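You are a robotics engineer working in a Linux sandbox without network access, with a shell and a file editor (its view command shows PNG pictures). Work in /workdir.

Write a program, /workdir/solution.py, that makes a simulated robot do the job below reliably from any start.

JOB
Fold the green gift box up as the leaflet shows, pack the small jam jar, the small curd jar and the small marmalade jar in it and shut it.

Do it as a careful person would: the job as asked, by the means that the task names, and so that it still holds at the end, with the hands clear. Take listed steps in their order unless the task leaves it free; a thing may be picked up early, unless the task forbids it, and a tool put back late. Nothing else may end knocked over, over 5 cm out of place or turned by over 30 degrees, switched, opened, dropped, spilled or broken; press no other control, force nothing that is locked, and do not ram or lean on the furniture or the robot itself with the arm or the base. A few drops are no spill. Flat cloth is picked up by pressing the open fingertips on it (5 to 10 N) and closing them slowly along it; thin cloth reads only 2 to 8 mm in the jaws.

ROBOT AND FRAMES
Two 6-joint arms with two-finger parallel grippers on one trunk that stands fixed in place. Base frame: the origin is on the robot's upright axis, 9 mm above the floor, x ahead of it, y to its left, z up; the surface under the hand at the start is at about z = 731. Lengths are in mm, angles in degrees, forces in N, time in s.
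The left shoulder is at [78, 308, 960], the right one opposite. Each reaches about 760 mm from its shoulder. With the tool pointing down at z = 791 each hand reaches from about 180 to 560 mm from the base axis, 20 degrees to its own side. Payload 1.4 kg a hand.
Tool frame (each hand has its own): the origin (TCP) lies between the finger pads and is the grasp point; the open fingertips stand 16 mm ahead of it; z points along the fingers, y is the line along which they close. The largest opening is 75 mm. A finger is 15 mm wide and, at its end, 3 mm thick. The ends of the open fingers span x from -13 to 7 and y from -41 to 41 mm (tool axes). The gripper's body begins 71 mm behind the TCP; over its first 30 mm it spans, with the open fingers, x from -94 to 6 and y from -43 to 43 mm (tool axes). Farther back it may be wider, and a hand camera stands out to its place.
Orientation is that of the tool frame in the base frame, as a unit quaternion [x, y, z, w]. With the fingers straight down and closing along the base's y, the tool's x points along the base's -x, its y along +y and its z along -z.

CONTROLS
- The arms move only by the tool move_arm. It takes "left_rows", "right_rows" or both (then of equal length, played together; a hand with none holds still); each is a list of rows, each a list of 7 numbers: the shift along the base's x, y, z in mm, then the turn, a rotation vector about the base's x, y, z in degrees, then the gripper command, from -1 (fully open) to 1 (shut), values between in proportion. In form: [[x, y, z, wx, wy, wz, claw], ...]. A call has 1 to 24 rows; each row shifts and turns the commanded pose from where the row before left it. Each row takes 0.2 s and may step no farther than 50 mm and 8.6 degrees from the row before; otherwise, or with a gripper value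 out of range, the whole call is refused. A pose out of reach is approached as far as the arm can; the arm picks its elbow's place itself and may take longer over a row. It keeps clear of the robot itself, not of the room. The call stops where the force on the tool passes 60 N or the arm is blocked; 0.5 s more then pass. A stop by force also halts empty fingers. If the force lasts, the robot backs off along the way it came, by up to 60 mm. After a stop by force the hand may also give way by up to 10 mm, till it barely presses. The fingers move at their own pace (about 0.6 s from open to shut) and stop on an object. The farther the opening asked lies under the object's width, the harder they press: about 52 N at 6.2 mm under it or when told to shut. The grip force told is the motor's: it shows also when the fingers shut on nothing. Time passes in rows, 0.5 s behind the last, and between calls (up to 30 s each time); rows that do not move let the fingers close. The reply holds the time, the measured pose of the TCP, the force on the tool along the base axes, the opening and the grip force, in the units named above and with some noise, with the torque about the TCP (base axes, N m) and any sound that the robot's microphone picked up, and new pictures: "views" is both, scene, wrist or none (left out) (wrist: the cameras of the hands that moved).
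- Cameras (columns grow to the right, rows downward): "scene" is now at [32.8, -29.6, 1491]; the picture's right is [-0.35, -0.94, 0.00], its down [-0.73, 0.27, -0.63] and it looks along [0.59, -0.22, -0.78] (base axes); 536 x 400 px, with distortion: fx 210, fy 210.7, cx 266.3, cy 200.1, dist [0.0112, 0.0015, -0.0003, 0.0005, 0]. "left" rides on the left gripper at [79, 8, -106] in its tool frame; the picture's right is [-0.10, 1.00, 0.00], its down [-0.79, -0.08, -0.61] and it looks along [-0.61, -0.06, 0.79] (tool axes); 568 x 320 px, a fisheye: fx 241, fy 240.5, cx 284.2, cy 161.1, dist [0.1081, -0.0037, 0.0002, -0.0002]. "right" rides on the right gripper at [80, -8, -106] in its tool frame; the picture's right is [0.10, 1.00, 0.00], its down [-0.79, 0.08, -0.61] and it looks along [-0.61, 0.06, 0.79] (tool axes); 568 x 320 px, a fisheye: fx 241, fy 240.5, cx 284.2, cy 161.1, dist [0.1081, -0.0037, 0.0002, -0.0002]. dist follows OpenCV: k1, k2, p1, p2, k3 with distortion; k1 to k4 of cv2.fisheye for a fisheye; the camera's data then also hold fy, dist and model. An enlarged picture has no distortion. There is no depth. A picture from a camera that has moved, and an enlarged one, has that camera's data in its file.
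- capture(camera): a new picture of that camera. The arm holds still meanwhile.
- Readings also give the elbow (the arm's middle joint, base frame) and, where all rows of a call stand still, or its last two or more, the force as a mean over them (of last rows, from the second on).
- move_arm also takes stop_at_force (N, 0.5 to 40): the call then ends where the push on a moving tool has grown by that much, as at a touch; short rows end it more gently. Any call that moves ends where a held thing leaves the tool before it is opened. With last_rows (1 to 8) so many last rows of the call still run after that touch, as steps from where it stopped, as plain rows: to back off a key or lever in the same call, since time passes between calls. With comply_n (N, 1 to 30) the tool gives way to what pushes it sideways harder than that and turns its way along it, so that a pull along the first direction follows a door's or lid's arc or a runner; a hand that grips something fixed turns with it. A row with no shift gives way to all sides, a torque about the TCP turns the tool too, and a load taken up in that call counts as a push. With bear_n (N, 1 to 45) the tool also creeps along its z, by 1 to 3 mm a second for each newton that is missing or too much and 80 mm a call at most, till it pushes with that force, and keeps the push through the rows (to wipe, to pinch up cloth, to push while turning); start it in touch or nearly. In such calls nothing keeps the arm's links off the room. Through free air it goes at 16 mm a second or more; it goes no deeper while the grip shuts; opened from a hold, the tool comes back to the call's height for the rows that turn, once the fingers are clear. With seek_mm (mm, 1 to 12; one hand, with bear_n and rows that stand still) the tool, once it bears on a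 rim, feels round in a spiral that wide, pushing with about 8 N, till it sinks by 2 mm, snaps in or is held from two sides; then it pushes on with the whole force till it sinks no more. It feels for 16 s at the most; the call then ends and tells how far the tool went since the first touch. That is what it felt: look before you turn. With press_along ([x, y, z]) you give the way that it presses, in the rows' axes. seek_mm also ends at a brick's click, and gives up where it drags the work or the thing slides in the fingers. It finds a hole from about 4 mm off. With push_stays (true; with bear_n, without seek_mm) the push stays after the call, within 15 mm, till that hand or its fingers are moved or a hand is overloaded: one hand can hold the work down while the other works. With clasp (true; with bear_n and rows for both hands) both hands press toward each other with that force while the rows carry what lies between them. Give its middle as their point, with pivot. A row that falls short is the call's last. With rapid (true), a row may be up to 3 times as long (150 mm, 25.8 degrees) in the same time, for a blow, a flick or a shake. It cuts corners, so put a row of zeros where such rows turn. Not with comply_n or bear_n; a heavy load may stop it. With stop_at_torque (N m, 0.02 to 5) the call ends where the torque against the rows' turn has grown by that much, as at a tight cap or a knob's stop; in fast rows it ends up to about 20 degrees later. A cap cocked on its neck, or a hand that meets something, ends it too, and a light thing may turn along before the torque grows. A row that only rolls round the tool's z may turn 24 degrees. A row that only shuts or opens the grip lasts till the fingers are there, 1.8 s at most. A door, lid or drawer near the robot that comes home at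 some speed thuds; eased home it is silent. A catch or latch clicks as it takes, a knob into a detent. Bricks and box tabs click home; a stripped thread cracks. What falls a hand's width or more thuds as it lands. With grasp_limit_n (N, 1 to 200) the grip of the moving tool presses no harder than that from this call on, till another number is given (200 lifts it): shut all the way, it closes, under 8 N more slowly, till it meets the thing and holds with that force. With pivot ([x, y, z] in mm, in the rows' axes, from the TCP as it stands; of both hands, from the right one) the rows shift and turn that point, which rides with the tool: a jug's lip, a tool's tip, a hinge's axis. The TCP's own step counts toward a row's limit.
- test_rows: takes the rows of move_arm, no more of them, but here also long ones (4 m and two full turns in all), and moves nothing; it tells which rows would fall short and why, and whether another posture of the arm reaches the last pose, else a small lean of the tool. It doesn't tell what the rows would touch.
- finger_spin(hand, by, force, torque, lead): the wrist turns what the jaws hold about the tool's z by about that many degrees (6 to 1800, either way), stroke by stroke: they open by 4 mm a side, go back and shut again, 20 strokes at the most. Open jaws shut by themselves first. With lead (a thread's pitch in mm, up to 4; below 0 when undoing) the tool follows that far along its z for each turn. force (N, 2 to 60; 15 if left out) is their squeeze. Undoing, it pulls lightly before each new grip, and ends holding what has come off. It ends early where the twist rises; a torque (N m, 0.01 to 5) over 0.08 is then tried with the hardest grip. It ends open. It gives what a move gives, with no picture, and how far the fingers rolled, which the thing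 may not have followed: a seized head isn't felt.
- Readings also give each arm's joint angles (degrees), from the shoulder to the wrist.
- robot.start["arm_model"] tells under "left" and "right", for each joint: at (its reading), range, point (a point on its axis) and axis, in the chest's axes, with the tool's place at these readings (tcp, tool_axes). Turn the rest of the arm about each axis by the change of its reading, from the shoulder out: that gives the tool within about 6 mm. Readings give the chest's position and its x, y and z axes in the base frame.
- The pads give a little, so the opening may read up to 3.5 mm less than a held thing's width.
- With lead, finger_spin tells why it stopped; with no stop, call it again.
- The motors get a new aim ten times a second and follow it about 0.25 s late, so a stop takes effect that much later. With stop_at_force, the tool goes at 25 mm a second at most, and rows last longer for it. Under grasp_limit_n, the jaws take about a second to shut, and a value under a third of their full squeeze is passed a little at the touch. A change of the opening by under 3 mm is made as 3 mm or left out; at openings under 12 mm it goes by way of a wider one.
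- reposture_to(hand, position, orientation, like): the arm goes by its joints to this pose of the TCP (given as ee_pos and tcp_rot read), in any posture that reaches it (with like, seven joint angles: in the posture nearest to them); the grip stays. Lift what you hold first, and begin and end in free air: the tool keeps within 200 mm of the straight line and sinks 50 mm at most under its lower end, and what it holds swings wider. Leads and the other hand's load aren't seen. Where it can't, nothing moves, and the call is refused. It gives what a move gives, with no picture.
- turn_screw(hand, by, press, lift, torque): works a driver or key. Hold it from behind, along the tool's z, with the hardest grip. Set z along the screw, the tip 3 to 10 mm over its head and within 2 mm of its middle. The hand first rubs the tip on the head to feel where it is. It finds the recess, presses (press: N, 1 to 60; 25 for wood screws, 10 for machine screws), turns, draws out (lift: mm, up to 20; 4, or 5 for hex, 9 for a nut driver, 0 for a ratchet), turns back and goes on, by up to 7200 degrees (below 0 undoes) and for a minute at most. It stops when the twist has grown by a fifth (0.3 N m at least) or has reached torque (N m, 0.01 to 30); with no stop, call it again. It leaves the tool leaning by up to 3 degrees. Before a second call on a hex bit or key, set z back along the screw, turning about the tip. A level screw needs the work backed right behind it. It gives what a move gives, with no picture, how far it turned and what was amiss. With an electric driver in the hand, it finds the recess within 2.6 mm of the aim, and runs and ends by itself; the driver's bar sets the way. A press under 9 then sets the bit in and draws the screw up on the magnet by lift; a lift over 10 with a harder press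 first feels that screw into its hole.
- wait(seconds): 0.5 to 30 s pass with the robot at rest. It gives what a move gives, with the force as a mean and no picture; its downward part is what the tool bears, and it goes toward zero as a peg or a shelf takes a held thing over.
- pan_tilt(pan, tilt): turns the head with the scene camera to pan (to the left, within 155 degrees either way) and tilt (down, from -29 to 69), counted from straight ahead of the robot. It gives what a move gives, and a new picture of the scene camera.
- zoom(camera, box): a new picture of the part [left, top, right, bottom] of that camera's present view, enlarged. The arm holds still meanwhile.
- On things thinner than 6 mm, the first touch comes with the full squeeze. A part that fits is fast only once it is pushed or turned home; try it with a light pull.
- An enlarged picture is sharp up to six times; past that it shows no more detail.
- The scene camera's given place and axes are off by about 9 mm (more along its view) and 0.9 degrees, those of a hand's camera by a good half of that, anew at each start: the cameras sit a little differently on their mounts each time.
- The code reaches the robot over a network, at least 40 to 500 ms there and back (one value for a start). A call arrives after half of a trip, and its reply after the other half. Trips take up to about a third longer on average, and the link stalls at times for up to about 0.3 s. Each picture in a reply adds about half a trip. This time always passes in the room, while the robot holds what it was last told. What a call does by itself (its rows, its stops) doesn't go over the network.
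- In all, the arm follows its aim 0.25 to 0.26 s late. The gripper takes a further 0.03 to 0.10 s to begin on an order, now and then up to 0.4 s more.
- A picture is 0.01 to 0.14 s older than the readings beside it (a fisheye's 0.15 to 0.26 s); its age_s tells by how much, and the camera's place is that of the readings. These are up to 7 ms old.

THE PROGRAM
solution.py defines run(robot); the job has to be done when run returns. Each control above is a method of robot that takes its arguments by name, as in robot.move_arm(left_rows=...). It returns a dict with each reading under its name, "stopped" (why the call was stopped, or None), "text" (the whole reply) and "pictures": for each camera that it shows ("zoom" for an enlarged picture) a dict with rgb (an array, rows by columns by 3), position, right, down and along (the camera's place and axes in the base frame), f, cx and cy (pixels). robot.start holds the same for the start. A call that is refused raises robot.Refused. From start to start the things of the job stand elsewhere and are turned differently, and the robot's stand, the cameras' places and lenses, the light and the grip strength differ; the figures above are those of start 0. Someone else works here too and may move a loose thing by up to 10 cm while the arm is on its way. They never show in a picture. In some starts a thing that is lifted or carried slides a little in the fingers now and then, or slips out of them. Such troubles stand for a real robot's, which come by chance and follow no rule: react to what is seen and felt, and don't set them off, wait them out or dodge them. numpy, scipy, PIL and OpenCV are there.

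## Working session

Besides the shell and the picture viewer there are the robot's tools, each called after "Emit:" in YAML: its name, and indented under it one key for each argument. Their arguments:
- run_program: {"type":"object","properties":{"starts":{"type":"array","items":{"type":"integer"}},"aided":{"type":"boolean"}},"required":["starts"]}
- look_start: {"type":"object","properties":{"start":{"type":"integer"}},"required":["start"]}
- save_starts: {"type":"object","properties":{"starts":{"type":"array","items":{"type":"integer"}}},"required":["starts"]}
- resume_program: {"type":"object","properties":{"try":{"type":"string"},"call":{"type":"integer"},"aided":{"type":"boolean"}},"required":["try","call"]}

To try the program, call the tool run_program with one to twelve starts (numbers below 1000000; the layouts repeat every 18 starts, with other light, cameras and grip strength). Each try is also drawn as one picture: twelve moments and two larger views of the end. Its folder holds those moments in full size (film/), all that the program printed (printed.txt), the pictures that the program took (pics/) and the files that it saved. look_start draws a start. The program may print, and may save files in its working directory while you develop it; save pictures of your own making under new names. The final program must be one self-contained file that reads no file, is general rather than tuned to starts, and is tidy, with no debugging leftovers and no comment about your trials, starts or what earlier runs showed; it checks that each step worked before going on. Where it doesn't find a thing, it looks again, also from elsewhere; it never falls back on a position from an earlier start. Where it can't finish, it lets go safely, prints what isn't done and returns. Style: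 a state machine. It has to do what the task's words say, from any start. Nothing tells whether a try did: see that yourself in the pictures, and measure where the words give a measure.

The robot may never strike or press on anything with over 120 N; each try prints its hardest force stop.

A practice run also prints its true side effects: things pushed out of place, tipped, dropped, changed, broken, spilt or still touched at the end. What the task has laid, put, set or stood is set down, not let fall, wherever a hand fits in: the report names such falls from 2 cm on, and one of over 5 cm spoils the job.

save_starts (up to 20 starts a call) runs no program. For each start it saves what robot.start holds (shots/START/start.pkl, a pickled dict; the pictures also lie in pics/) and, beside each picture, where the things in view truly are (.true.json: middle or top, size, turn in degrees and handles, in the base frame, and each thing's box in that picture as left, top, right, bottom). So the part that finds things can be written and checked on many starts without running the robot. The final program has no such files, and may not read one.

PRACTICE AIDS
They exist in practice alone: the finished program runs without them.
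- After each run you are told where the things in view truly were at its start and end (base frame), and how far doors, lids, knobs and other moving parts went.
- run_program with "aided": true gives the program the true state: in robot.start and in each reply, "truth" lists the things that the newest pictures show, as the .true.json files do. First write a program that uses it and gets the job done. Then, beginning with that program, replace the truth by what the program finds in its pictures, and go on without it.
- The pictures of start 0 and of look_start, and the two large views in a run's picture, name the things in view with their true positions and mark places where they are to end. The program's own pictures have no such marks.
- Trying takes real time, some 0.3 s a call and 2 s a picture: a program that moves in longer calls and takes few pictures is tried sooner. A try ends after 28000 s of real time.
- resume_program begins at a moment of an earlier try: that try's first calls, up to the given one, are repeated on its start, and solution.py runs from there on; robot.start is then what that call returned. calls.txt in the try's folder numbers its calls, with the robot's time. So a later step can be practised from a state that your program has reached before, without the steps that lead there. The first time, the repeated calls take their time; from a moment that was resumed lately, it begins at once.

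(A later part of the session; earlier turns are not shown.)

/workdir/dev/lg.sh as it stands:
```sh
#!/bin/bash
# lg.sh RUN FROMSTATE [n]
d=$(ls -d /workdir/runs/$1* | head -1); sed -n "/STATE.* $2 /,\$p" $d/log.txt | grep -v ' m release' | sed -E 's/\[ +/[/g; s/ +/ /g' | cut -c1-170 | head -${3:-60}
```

```bash
cd /workdir && dev/lg.sh 093 FRONT_EDGE 80 | grep -v "press\|lift_off" | cut -c1-130
```

```text
STATE 64 FRONT_EDGE box 386 -8 -174 
 65 m lift_front_edge R[-31 -18 83] lag[1 -2 1] F[0 -1 0] w0.0 L[-29 -135 79] lag[-1 0 1] F[0 0 1] w0.0
 70 m lift_front_edge R[-20 -15 -1] lag[-10 -5 5] F[-1 -7 -24] w0.0
 71 m lift_edge L[-28 -128 10] lag[-2 0 2] F[0 0 0] w0.0
 72 look lift_edge l #1 72/73 err[-5. -0.5] -1.0
 73 m lift_edge L[-29 -128 11] lag[-1 0 2] F[0 0 0] w0.0
 74 m lift_edge L[-31 -128 12] lag[1 1 1] F[0 0 1] w0.0
 75 m lift_edge L[-31 -127 -1] lag[1 1 1] F[0 0 -4] w0.0
 76 m lift_edge L[-34 -50 49] lag[4 -53 -8] F[0 1 1] w0.0
 > 77 box 386 -8 -174 
 78 m lift_edge L[-29 -128 12] lag[-1 0 0] F[0 0 -1] w0.0
 > 79 box 386 -8 -174 
 80 m lift_edge L[-28 -129 -1] lag[-2 3 1] F[0 1 -5] w0.0
 81 m lift_edge L[-36 -51 47] lag[6 -51 -6] F[0 1 1] w0.0
 > 82 box 386 -8 -174 
 83 m lift_edge L[-29 -127 10] lag[-1 0 2] F[0 0 0] w0.0
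 > 84 box 386 -8 -174 
STATE 86 FLAP_EDGE box 386 -8 -174 
 87 m lift_flap_edge L[1 -25 83] lag[-1 1 1] F[0 0 1] w0.0 R[0 290 78] lag[0 0 2] F[0 0 1] w0.0
 92 m lift_edge R[0 283 11] lag[0 0 2] F[0 0 -1] w0.0
 93 look lift_edge r #3 209/219 err[-5.8 -2.3] -0.6
 94 m lift_edge R[1 285 10] lag[-1 -2 3] F[0 0 0] w0.0
 95 m lift_edge R[4 284 9] lag[-4 -1 3] F[0 0 2] w0.0
 96 m lift_edge R[-1 284 14] lag[1 0 -1] F[0 0 2] w0.0
 97 m lift_edge R[2 284 0] lag[-2 -3 1] F[0 -1 -5] w0.0
 98 m lift_edge R[1 226 109] lag[-1 18 1] F[0 -1 1] w0.0
 > 99 box 386 -8 -174 
 100 m lift_edge R[1 284 11] lag[-1 -1 2] F[0 0 -1] w0.0
 > 101 box 386 -8 -174 
 102 m lift_edge R[2 284 0] lag[-2 -3 1] F[0 -1 -5] w0.0
 103 m lift_edge R[2 240 106] lag[-2 4 3] F[0 -4 2] w0.0
 > 104 box 386 -8 -174 flap=6 back=17 lid=15
 105 m lift_edge R[0 286 11] lag[0 -3 1] F[0 -1 -1] w0.0
 > 106 box 386 -8 -174 
STATE 108 FRONT box 386 -8 -174 t1 
END 108 State.FRONT box 386 -8 -174 t1 cpu 2
```

```bash
cd /workdir && wc -l src/*.py && cat src/a_geom.py src/c_arm.py
```

```text
  187 src/a_geom.py
  101 src/b_cam.py
  132 src/c_arm.py
  146 src/d_see.py
  176 src/d_table.py
  281 src/e_rig.py
   87 src/f_hands.py
  183 src/g_plan.py
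  331 src/h_walls.py
  153 src/i_jars.py
  132 src/j_lid.py
   89 src/k_main.py
 1998 total
import contextlib
import itertools
import math
import re
from collections import Counter
from enum import Enum
from typing import NamedTuple

import cv2
import numpy as np
from scipy.spatial.transform import Rotation

X, Y, Z = np.eye(3)
HANDS = ("left", "right")
OTHER = {"left": "right", "right": "left"}


class Trouble(Exception):
    """A step didn't go as planned."""


def require(condition, complaint):
    if not condition:
        raise Trouble(complaint)


# ---------------------------------------------------------------- frames

def vec(*values):
    return np.array(values, float)


def unit(v):
    return np.asarray(v, float) / np.linalg.norm(v)


def sin(deg):
    return math.sin(math.radians(deg))


def cos(deg):
    return math.cos(math.radians(deg))


def wrap(deg):
    return (deg + 180.0) % 360.0 - 180.0


def turn(rotation_vector):
    """Rotation matrix of a rotation vector in degrees."""
    return cv2.Rodrigues(np.radians(np.asarray(rotation_vector, float)))[0]


def turn_of(matrix):
    """Rotation vector, in degrees, of a rotation matrix."""
    return np.degrees(Rotation.from_matrix(matrix).as_rotvec())


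def frame(place=(0, 0, 0), axes=None):
    T = np.eye(4)
    T[:3, 3] = place
    if axes is not None:
        T[:3, :3] = axes
    return T


def about(point, rotation_vector):
    """The motion that turns space about an axis through the point."""
    R = turn(rotation_vector)
    return frame(point - R @ point, R)


def inverse(T):
    return frame(-T[:3, :3].T @ T[:3, 3], T[:3, :3].T)


def carry(T, points):
    return np.asarray(points, float) @ T[:3, :3].T + T[:3, 3]


def heading(T):
    return math.degrees(math.atan2(T[1, 0], T[0, 0]))


def shifted(pose, *shift):
    return frame(shift) @ pose


def up(pose, height):
    return shifted(pose, 0, 0, height)


def backed(pose, distance):
    """The pose drawn back along its own z."""
    return pose @ frame(-distance * Z)


def nudged(pose, change):
    """The pose shifted by change[:3] and turned about its own origin by change[3:]."""
    return frame(pose[:3, 3] + change[:3], turn(change[3:6]) @ pose[:3, :3])


def difference(pose, other):
    """The change that nudges other to pose."""
    return np.r_[pose[:3, 3] - other[:3, 3], turn_of(pose[:3, :3] @ other[:3, :3].T)]


def between(a, b, share):
    return nudged(a, share * difference(b, a))


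# ---------------------------------------------------------------- the box
# Box frame: origin on the table under the middle of the bottom, x along the
# front wall to its right end, y toward the lid, z up. Outlines are those of
# the flat blank.

BOARD = 3.0
HALF_X, HALF_Y, WALL = 93.3, 51.5, 63.0
EAR_X, TOP_X, INNER_X, END_X = 90.1, 156.3, 163.1, 224.5
LID_Y, FLAP_Y, END_Y, WING_X = 114.4, 214.3, 270.3, 82.0


def both_halves(half):
    return half + [(-x, y) for x, y in reversed(half)]


def blank_panels():
    """name: (parent, point on the hinge, hinge axis, outline)

    The front wall and the bottom both turn about their common crease, which stays on the table.
    """
    ear = [(EAR_X, 55), (133.5, 55), (137.3, 59), (137.3, 96), (112.7, 110.3), (EAR_X, 111.8)]
    wing = [(WING_X, 117.5), (91, 118.5), (102.3, 123), (109, 127.5), (119, 137), (127.6, 147),
            (136, 159), (136, 187.6), (WING_X, 206.6)]
    inner = [(INNER_X, 48), (END_X, 45.2), (END_X, -45.2), (INNER_X, -48)]
    panels = {
        "bottom": ("table", (0, -HALF_Y), X, both_halves([(HALF_X, -HALF_Y), (HALF_X, HALF_Y)])),
        "front": ("table", (0, -HALF_Y), -X, both_halves(
            [(4.2, -104), (9.4, -108.3), (11.3, -LID_Y), (90.3, -LID_Y), (90.3, -HALF_Y)])),
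        "back": ("bottom", (0, HALF_Y), X, both_halves([(90.3, HALF_Y), (90.3, LID_Y)])),
        "lid": ("back", (0, LID_Y), X, both_halves([(82.5, LID_Y), (82.5, FLAP_Y)])),
        "flap": ("lid", (0, FLAP_Y), X, both_halves(
            [(77.2, FLAP_Y), (77.2, 249), (75.6, 257), (70.7, 264), (64, 268.5), (55, END_Y)])),
    }
    for side, s in (("left", -1), ("right", 1)):
        def add(name, parent, hinge, outline):
            panels[f"{side} {name}"] = (parent, (s * hinge, 0), -s * Y,
                                        [(s * x, y) for x, y in outline])
        add("front ear", "front", EAR_X, [(x, -y) for x, y in ear])
        add("back ear", "back", EAR_X, ear)
        add("wing", "lid", WING_X, wing)
        add("outer", "bottom", HALF_X, [(HALF_X, 52.2), (TOP_X, 52.2), (TOP_X, -52.2), (HALF_X, -52.2)])
        add("top", f"{side} outer", TOP_X, [(TOP_X, 48.2), (INNER_X, 48), (INNER_X, -48), (TOP_X, -48.2)])
        add("inner", f"{side} top", INNER_X, inner)
    return panels


PANELS = blank_panels()


def panel_frames(folds):
    """For each panel, the motion from the flat blank to its folded place."""
    frames = {}
    for name, (parent, point, axis, _) in PANELS.items():
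        fold = about(vec(*point, BOARD / 2), axis * folds.get(name, 0.0))
        frames[name] = fold if parent == "table" else frames[parent] @ fold
    return frames


def along_outline(corners, spacing):
    """Points along a closed outline, and the outline's direction at each."""
    corners = np.asarray(corners, float)
    points, directions = [], []
    for a, b in zip(corners, np.roll(corners, -1, 0)):
        count = max(1, round(np.linalg.norm(b - a) / spacing))
        points += [a + (b - a) * (i + 0.5) / count for i in range(count)]
        directions += [unit(b - a)] * count
    return np.array(points), np.array(directions)


def at_height(points, z):
    return np.column_stack([points, np.full(len(points), z)])


def box_outlines(folds):
    """The corners of each panel in the box frame."""
    return [carry(T, at_height(PANELS[name][3], BOARD / 2)) for name, T in panel_frames(folds).items()]


# ---------------------------------------------------------------- arms
# A hand's pose is the frame of its fingertips: the tool's axes, with the
# origin midway between the ends of the fingers.

TIP = frame((0.5, 0, 15.5))
FULL_OPENING = 75.0
HAND_CORNERS = [(x, side * y, z) for side in (-1, 1) for x, y, z in (
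    (0, 41, 0), (-94, 44, -84), (0, 60, -70), (-138, 28, -130), (-138, 28, -205), (106, 23, -113))]
SHOULDER = {"left": vec(60, 300, 960), "right": vec(60, -300, 960)}
SHOULDER_OUT, UPPER_ARM, FOREARM, FOREARM_BEND, WRIST_LINK = 20.0, 264.0, 252.2, 13.76, 74.0
WRIST_TO_TIP = vec(44.0, 0, 166.0) + TIP[:3, 3]
LOWEST = vec(-140, -88, 2, -88, -88, -118)
HIGHEST = vec(140, 118, 175, 88, 88, 118)
STIFFNESS = np.radians(vec(80, 80, 80, 10, 10, 10))  # N m for each degree that a joint gives
FRICTION = vec(0.15, 0.33, 0.3, 0.25, 0.25, 0.2)  # degrees that a joint trails its aim


def joints_for(hand, pose):
    """Swing, shoulder, elbow, pitch, yaw and roll for a pose; None if it is too far."""
    axes = pose[:3, :3]
    wrist = pose[:3, 3] - axes @ WRIST_TO_TIP - SHOULDER[hand]
    swing = math.degrees(math.atan2(wrist[1], wrist[0]))
    back = turn(-swing * Z)
    wrist, axes = back @ wrist, back @ axes
    pitch = math.degrees(math.atan2(axes[0, 2], axes[2, 2])) % 360
    yaw = math.degrees(math.asin(np.clip(-axes[1, 2], -1, 1)))
    rest = (turn(pitch * Y) @ turn(yaw * X)).T @ axes
    roll = math.degrees(math.atan2(rest[1, 0], rest[0, 0]))
    out, up = wrist[0] - SHOULDER_OUT - WRIST_LINK * sin(pitch), wrist[2] - WRIST_LINK * cos(pitch)
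    straight = (out * out + up * up - UPPER_ARM ** 2 - FOREARM ** 2) / (2 * UPPER_ARM * FOREARM)
    if abs(straight) >= 1:
        return None
    bend = math.degrees(math.acos(straight))
    shoulder = math.degrees(math.atan2(out, up)
                            - math.atan2(FOREARM * sin(bend), UPPER_ARM + FOREARM * cos(bend)))
    elbow = bend + FOREARM_BEND
    return vec(swing, shoulder, elbow, pitch - shoulder - elbow, yaw, roll)


def link_frames(hand, q):
    """Frames at the six joints and, last, at the fingertips."""
    steps = ((SHOULDER[hand], Z), (SHOULDER_OUT * X, Y), (UPPER_ARM * Z, Y),
             (FOREARM * vec(-sin(FOREARM_BEND), 0, cos(FOREARM_BEND)), Y),
             (WRIST_LINK * Z, X), (0 * Z, Z))
    frames = [np.eye(4)]
    for (shift, axis), angle in zip(steps, q):
        frames.append(frames[-1] @ frame(shift, turn(axis * angle)))
    return frames[1:] + [frames[-1] @ frame(WRIST_TO_TIP)]


def tip_levers(hand, q):
    """Torque on each joint for each N, and for each N m, at the fingertips (base axes)."""
    *links, tip = link_frames(hand, q)
    axes = np.array([link[:3, axis] for link, axis in zip(links, (2, 1, 1, 1, 0, 2))])
    return np.array([np.cross(axes, [tip[:3, 3] - link[:3, 3] for link in links]) / 1000, axes])


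def joint_margin(hand, pose):
    """Degrees between the pose and the nearest end of a joint."""
    q = joints_for(hand, pose)
    if q is None:
        return -90.0
    return float(min((q - LOWEST).min(), (HIGHEST - q).min(), q[2] - FOREARM_BEND - 20))


def hand_pose(tip, toe, lean=(0, 0)):
    """Fingers down at tip, their slanted edge toward the heading toe (degrees).

    lean: degrees by which the wrist is then tipped toward x and toward y.
    """
    upright = turn(toe * Z) @ np.diag([-1.0, 1.0, -1.0])
    return frame(tip, turn((-lean[1], lean[0], 0)) @ upright)


def pointing(tip, wrist, camera):
    """Fingers at tip, with the wrist and the camera lying in the given directions from them."""
    z = -unit(wrist)
    x = unit(camera - z * (camera @ z))
    return frame(tip, np.column_stack([x, np.cross(z, x), z]))


def trunk_gap(pose):
    """About how far a hand is from the robot's trunk."""
    x, _, z = carry(pose, (-20, 0, -103))
    height = (z - 850) / 100
    return x - 247 + 36.5 * height + 13 * max(height, -1.4) ** 2


def finger_edges(opening):
    """Points on the fingers' outline as the hand's camera sees it, and the directions there."""
    corners = np.array([(6.3, 21, -59.5), (6.3, 7.4, -27.1), (6.3, 2.7, -0.3), (6.3, 0, -0.3),
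                        (-6.2, 0, -0.3), (-34.3, 1.35, -31.5)]) + (0, opening / 2 + 0.5, 0)
    spans = ((8, 0.03, 0.9), (8, 0.1, 0.92), (2, 0.4, 0.6), (3, 0.3, 0.8), (10, 0.1, 1.0))
    points, directions = [], []
    for side in (-1, 1):
        ends = corners * (1, side, 1)
        for a, b, (count, first, last) in zip(ends, ends[1:], spans):
            points += [a + (b - a) * t for t in np.linspace(first, last, count)]
            directions += [side * unit(b - a)] * count
    return np.array(points), np.array(directions)


def image_normals(picture, points, directions):
    pixels = picture.project(points)
    along = picture.project(points + 0.3 * directions) - pixels
    along /= np.linalg.norm(along, axis=1, keepdims=True) + 1e-9
    return pixels, np.column_stack([-along[:, 1], along[:, 0]])


def calibrate_mount(picture, nominal, opening):
    """Where the camera truly sits on the hand, from the open fingers in its picture.

    Returns that frame and the share of the fingers' outline that fits it.
    """
    points, directions = finger_edges(opening)
    change = np.zeros(6)
    for reach in (20, 14, 9, 5, 3):
        view = inverse(nudged(nominal, change))
        pixels, normals = image_normals(picture, carry(view, points), directions @ view[:3, :3].T)
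        offsets = np.arange(-reach, reach + 0.1, 0.5)
        light = picture.colours(pixels[:, None] + offsets[:, None] * normals[:, None]).max(-1)
        found, strength = steepest_rise(light, offsets, np.roll(light, 4, 1) < 95)
        seen = pixels + found[:, None] * normals

        def residuals(c):
            now = picture.project(carry(inverse(nudged(nominal, c)), points))
            return ((now - seen) * normals).sum(1)[strength > 25]

        change, _ = solve(residuals, change, vec(4, 4, 4, 0.3, 0.3, 0.3), reach / 6)
    return nudged(nominal, change), np.sum(abs(residuals(change)) < 0.6) / len(points)
```

```bash
cd /workdir && cat src/e_rig.py src/f_hands.py
```

```text
# ---------------------------------------------------------------- where things truly are

class Estimate:
    """Kalman filter over the box's place, each arm's errors and the head camera's error."""

    BOX = slice(0, 4)  # x, y, table height, heading
    PART = {"left": slice(4, 22), "right": slice(22, 40), "scene": slice(40, 46)}
    # joint offsets, sag of three joints, fingertip shift, shoulder shift, shoulder turn
    ARM_SPREAD = [1, 1, 1, 3, 3, 3] + [0.7] * 3 + [1.2] * 3 + [7] * 3 + [0.6] * 3
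    SLACK = vec(0.8, 0.8, 0.5, 0.15, 0.15, 0.15)  # the part of a camera's error that isn't modelled

    def __init__(self):
        self.values = np.r_[0, 0, TABLE_GUESS, np.zeros(43)]
        self.covariance = np.diag(vec(0, 0, 12, 0, *self.ARM_SPREAD * 2, 6, 6, 8, 0.6, 0.6, 0.6) ** 2)

    def box(self, values=None):
        x, y, z, angle = (self.values if values is None else values)[self.BOX]
        return frame((x, y, z), turn(angle * Z))

    def box_may_have_moved(self, shift, angle):
        self.covariance[self.BOX, self.BOX] += np.diag(vec(shift, shift, 0, angle) ** 2)

    def true_pose(self, part, read, values=None):
        """The true pose of a hand, or of the head camera, that is read as given."""
        e = (self.values if values is None else values)[self.PART[part]]
        if part == "scene":
            return nudged(read, e)
        q = joints_for(part, read)
        if q is None:
            return read
        links = link_frames(part, q)
        hand = (links[5][:3, 3] + links[6][:3, 3]) / 2
        across = links[0][:3, 0]
        levers = [(hand - links[joint][:3, 3]) @ across / 400 for joint in (1, 2, 3)]
        q = q + e[:6] + vec(0, *(e[6:9] * levers), 0, 0)
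        return frame(e[12:15]) @ about(SHOULDER[part], e[15:18]) @ link_frames(part, q)[-1] @ frame(e[9:12])

    def reading_for(self, hand, pose):
        """The reading at which the hand truly has the pose."""
        read = pose
        for _ in range(3):
            read = nudged(read, difference(pose, self.true_pose(hand, read)))
        return read

    def updated(self, view_of, fit):
        """The estimate after a picture, that picture's camera in the box frame, and its fit.

        view_of(values) gives that camera, fit(camera, its covariance) fits it to the picture.
        """
        camera = view_of(self.values)
        jacobian = np.column_stack([difference(view_of(self.values + 0.01 * step), camera) / 0.01
                                    for step in np.eye(len(self.values))])
        prior = jacobian @ self.covariance @ jacobian.T + np.diag(self.SLACK ** 2)
        found = fit(camera, prior)
        gain = self.covariance @ jacobian.T @ np.linalg.inv(prior)
        covariance = self.covariance - gain @ (prior - found.covariance[:6, :6]) @ gain.T
        after = Estimate()
        after.values, after.covariance = self.values + gain @ found.change[:6], (covariance + covariance.T) / 2
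        return after, nudged(camera, found.change), found


# ---------------------------------------------------------------- the robot

class Goal(NamedTuple):
    """A pose of the fingertips in the box frame, an opening, and what to exert there (N, N m)."""
    pose: np.ndarray
    opening: float = None
    push: np.ndarray = np.zeros(3)
    twist: np.ndarray = np.zeros(3)


def as_goal(goal):
    return goal if isinstance(goal, Goal) else Goal(goal)


class Rig:
    """The robot, moved and watched in the frame of the box."""

    def __init__(self, robot):
        self.robot = robot
        self.reply = robot.start
        self.estimate = Estimate()
        self.folds = dict.fromkeys(PANELS, 0.0)
        self.clicks = 0
        self.aim = {hand: self.reading(hand) for hand in HANDS}
        self.opening = {hand: self.width(hand) for hand in HANDS}
        self.goal = dict.fromkeys(HANDS)
        self.wanted = {hand: joints_for(hand, self.aim[hand]) for hand in HANDS}
        self.lead = {hand: np.zeros(6) for hand in HANDS}
        self.trim = {hand: np.zeros(6) for hand in HANDS}
        pictures = robot.start["pictures"]
        self.gains = {camera: white_balance(Picture(data)) for camera, data in pictures.items()}
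        pictures = {camera: Picture(data, self.gains[camera]) for camera, data in pictures.items()}
        self.card = card_greenness(pictures.values())
        self.overview = pictures["scene"]
        self.nominal_mount = {hand: inverse(self.reading(hand)) @ pictures[hand].pose for hand in HANDS}
        self.mount = {hand: calibrate_mount(pictures[hand], self.nominal_mount[hand], self.width(hand))[0]
                      for hand in HANDS}

    def call(self, control, **arguments):
        try:
            reply = getattr(self.robot, control)(**arguments)
        except self.robot.Refused as refusal:
            raise Trouble(f"{control} was refused: {refusal}") from refusal
        if "left_ee_pos" in reply:
            self.reply = reply
        self.clicks += "click" in reply["text"]
        return reply

    # -- what the arms feel

    def reading(self, hand):
        axes = Rotation.from_quat(self.reply[f"{hand}_tcp_rot"]).as_matrix()
        return frame(self.reply[f"{hand}_ee_pos"], axes) @ TIP

    def width(self, hand):
        return self.reply[f"{hand}_grip_width"]

    @property
    def box(self):
        return self.estimate.box()

    def pose(self, hand):
        """The hand's true pose in the box frame."""
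        return inverse(self.box) @ nudged(self.estimate.true_pose(hand, self.reading(hand)), self.trim[hand])

    def lag(self, hand):
        """From the fingertips to their goal."""
        return self.goal[hand].pose[:3, 3] - self.pose(hand)[:3, 3]

    # -- moving

    def joints(self, hand, pose):
        """The joint readings at which the hand truly has the pose."""
        q = joints_for(hand, self.estimate.reading_for(hand, nudged(self.box @ pose, -self.trim[hand])))
        if q is None or np.any(q < LOWEST) or np.any(q > HIGHEST):
            raise Trouble(f"the {hand} hand can't reach its place")
        return q

    def aim_for(self, hand, goal):
        """What to command so that the soft joints, led by their friction, meet the goal."""
        q = self.joints(hand, goal.pose)
        step, self.wanted[hand] = q - self.wanted[hand], q
        self.lead[hand] += np.minimum(abs(step), 1) * (np.sign(step) * FRICTION - self.lead[hand])
        levers, axes = tip_levers(hand, q) @ self.box[:3, :3]
        return link_frames(hand, q + self.lead[hand] + (levers @ goal.push + axes @ goal.twist) / STIFFNESS)[-1]

    def move(self, paths, speed=150.0, rest=0, **options):
        """Moves hands together, each through its list of goals or poses; with None it waits a turn.

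        rest is a number of still rows at the end; options go to move_arm.
        """
        tracks = {hand: [(self.aim[hand], self.opening[hand])] for hand in paths}
        for goals in itertools.zip_longest(*paths.values()):
            legs, count = {}, 1
            for hand, goal in zip(paths, goals):
                aim, opening = before = tracks[hand][-1]
                if goal is not None:
                    goal = self.goal[hand] = as_goal(goal)
                    aim, opening = self.aim_for(hand, goal), opening if goal.opening is None else goal.opening
                legs[hand] = (*before, aim, opening)
                change = difference(aim, before[0])
                count = max(count, math.ceil(np.linalg.norm(change[:3]) / (0.2 * speed)),
                            math.ceil(np.linalg.norm(change[3:]) / min(7.0, speed / 10)))
            for hand, (a, was, b, now) in legs.items():
                tracks[hand] += [(between(a, b, t), was + (now - was) * t) for t in np.arange(1, count + 1) / count]
        steps = [dict(zip(paths, step)) for step in zip(*[track[1:] + track[-1:] * rest for track in tracks.values()])]
        while steps:
            del steps[:self.play(steps[:24], options)]

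    def play(self, steps, options):
        """Sends steps, each an aim and an opening for some hands, and returns how many of them were made."""
        rows = {f"{hand}_rows": [] for hand in steps[0]}
        for step in steps:
            for hand, (aim, self.opening[hand]) in step.items():
                before = self.aim[hand] @ inverse(TIP)
                change = difference(aim @ inverse(TIP), before)
                change /= max(1, np.linalg.norm(change[:3]) / 49, np.linalg.norm(change[3:]) / 8.5)
                claw = np.clip(1 - 2 * self.opening[hand] / FULL_OPENING, -1, 1)
                rows[f"{hand}_rows"].append(np.round([*change, claw], 4).tolist())
                self.aim[hand] = nudged(before, change) @ TIP
        reply = self.call("move_arm", **rows, **options)
        if not reply["stopped"] and "out of reach" not in reply["text"]:
            return len(steps)
        self.aim.update({hand: self.reading(hand) for hand in steps[0]})
        lost_touch = re.search(r"row (\d+).*left the tool", reply["stopped"] or "")
        require(lost_touch, f"a move was stopped: {reply['stopped'] or 'out of reach'}")
        return max(1, int(lost_touch[1]) - 1)

    def go(self, hand, *goals, **options):
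        self.move({hand: goals}, **options)

    def travel(self, goals, **options):
        """Takes hands through free air to their goals, turning each joint evenly and without sinking."""
        paths = {}
        for hand, goal in goals.items():
            ends = self.box @ self.pose(hand), self.box @ as_goal(goal).pose
            first, last = (joints_for(hand, end) for end in ends)
            if first is None or last is None:
                raise Trouble(f"the {hand} hand can't reach its place")
            lowest = min(end[2, 3] for end in ends)
            poses = [link_frames(hand, q)[-1] for q in np.linspace(first, last, 5)[1:-1]]
            paths[hand] = [Goal(inverse(self.box) @ up(pose, max(0, lowest - pose[2, 3]))) for pose in poses] + [goal]
        self.move(paths, speed=200, **options)

    def settle(self, *hands, tolerance=1.2):
        """Brings hands that are in free air closer to their goals."""
        for _ in range(4):
            off = [hand for hand in hands if np.linalg.norm(self.lag(hand)) > tolerance]
            if not off:
                return
            for hand in off:
                self.wanted[hand] = self.joints(hand, self.goal[hand].pose)
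                self.lead[hand] += np.clip(self.wanted[hand] - joints_for(hand, self.reading(hand)), -1.5, 1.5)
            self.move({hand: [self.goal[hand]] for hand in off})

    # -- looking

    def picture(self, camera, control="capture", **arguments):
        if control != "pan_tilt":
            arguments["camera"] = camera
        pictures = self.call(control, **arguments)["pictures"]
        return Picture(pictures["zoom" if control == "zoom" else camera], self.gains[camera], self.card)

    def close_up(self, points):
        """The head camera's enlarged picture of points in the base frame."""
        whole = self.overview
        pixels = whole.project(carry(inverse(self.head_camera(whole)), points))
        corners = np.clip([pixels.min(0) - 8, pixels.max(0) + 8], 0, (whole.width, whole.height))
        return self.picture("scene", "zoom", box=corners.astype(int).ravel().tolist())

    def head_camera(self, picture):
        return self.estimate.true_pose("scene", picture.pose)

    def hand_camera(self, hand):
        return self.box @ self.pose(hand) @ self.mount[hand]

    def expect_box(self, shift, angle, place=None):
        """The box now stands at place, or where it stood, give or take shift and angle."""
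        if place is not None:
            self.estimate.values[[0, 1, 3]] = *place[:2, 3], heading(place)
        self.estimate.box_may_have_moved(shift, angle)

    def look(self, camera, *free, doubt=5.0, otherwise=()):
        """Looks at the box and corrects its place, the camera's pose and the free folds.

        otherwise lists other folds that the box may have instead of the believed ones.
        """
        if camera == "scene":
            picture = self.close_up(carry(self.box, np.concatenate(box_outlines(self.folds))))
            read, mount = picture.pose, np.eye(4)
        else:
            picture = self.picture(camera)
            read, mount = picture.pose @ inverse(self.nominal_mount[camera]), self.mount[camera]
        doubts = {name: 2.0 for name, angle in self.folds.items() if angle} | dict.fromkeys(free, doubt)

        def view_of(values):
            return inverse(self.estimate.box(values)) @ self.estimate.true_pose(camera, read, values) @ mount

        def trial(folds):
            def fit(pose, prior):
                whole = np.diag(np.r_[np.zeros(6), list(doubts.values())] ** 2)
                whole[:6, :6] = prior
                return fit_box(picture, pose, folds, list(doubts), whole)
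            return (*self.estimate.updated(view_of, fit), folds)

        trials = [trial(self.folds | other) for other in ({}, *otherwise)]
        if max(found.share for _, _, found, _ in trials) < 0.7:
            self.expect_box(10, 5)
            trials.append(trial(dict(self.folds)))
        estimate, pose, found, folds = max(trials, key=lambda result: result[2].share)
        if found.share < 0.5:
            raise Trouble("the box doesn't look as it should")
        self.estimate, self.folds = estimate, folds
        for name, change in zip(doubts, found.change[6:]):
            self.folds[name] += change
        if camera in HANDS:
            self.trim[camera] = difference(self.box @ pose @ inverse(mount), estimate.true_pose(camera, read))
        return found


# ---------------------------------------------------------------- what the steps share
# Poses are written for the right hand and mirrored for the left.

def sided(hand, goal):
    if hand == "right":
        return goal
    if isinstance(goal, Goal):
        return Goal(sided(hand, goal.pose), goal.opening, goal.push * (-1, 1, 1), goal.twist * (1, -1, -1))
    return np.diag([-1.0, 1, 1, 1]) @ goal @ np.diag([1.0, -1, 1, 1])


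def outward(hand, tip):
    """The heading from the hand's shoulder to a point of the base frame, and the distance."""
    x, y = tip[:2] - SHOULDER[hand][:2]
    return math.degrees(math.atan2(y, x)), math.hypot(x, y)


def leaning(hand, tip, lean, roll=0):
    """A pose in the base frame that leans toward the shoulder or, below 0, away from the trunk."""
    toe, _ = outward(hand, tip)
    return hand_pose(tip, toe + roll, -lean * vec(cos(toe), sin(toe)) if lean > 0 else (-lean, 0))


def comfort(hand, pose):
    return min(joint_margin(hand, pose), trunk_gap(pose) - 15)


def waypoint(rig, hand, tip):
    """A comfortable pose with the fingertips at a point of the box frame."""
    tip = carry(rig.box, tip)
    poses = [leaning(hand, tip, lean) for lean in sorted(range(-25, 66, 5), key=lambda lean: abs(lean - 8))]
    return inverse(rig.box) @ max(poses, key=lambda pose: min(comfort(hand, pose), 18))


def aside(rig, hand):
    """Where a hand waits, out of the head camera's view of the table."""
    side = 1 if hand == "left" else -1
    return inverse(rig.box) @ hand_pose((250, 440 * side, rig.box[2, 3] + 240), -45 * side)


def beside(hand):
    """Where a hand waits over its end of the box."""
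    return sided(hand, hand_pose((190, -15, 140), 90, (22, -18)))


def press(rig, hand, pose, force):
    """Holds the box down with shut fingers."""
    rig.go(hand, Goal(up(pose, 80), 0), up(pose, 14))
    rig.look(hand)
    rig.go(hand, Goal(pose, push=-2 * Z), speed=30)
    require(abs(rig.lag(hand)[2]) < 8, f"the {hand} hand didn't land on the box")
    rig.go(hand, Goal(pose, push=-force * Z), speed=100)
    rig.expect_box(4, 1)


def lift_off(rig, hand, height):
    pose = rig.pose(hand)
    rig.go(hand, pose, up(pose, 20), speed=60)
    rig.go(hand, up(pose, height))
    rig.expect_box(3, 1)


def let_go(rig, hand):
    pose = rig.pose(hand)
    rig.go(hand, pose, Goal(pose, 30), rest=1)
    rig.go(hand, backed(pose, 45), up(backed(pose, 45), 50))


def require_card(rig, hand):
    require(0.3 < rig.width(hand) < 9, f"the {hand} hand has missed the card")


def require_fold(rig, name, low, high):
    require(low < rig.folds[name] < high, f"the {name} panel stands at {rig.folds[name]:.0f} degrees")


def find_box_again(rig, *free):
    """Takes the hands aside and finds the box from the head."""
    rig.travel({hand: aside(rig, hand) for hand in HANDS})
    picture = rig.picture("scene")
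    flat = max(map(abs, rig.folds.values())) < 40
    place = find_box(picture, rig.head_camera(picture), rig.folds, rig.box, *((500, 180) if flat else (170, 45)))
    require(place is not None, "the box isn't in view")
    rig.expect_box(10, 4, place)
    rig.look("scene", *free, doubt=20)
```

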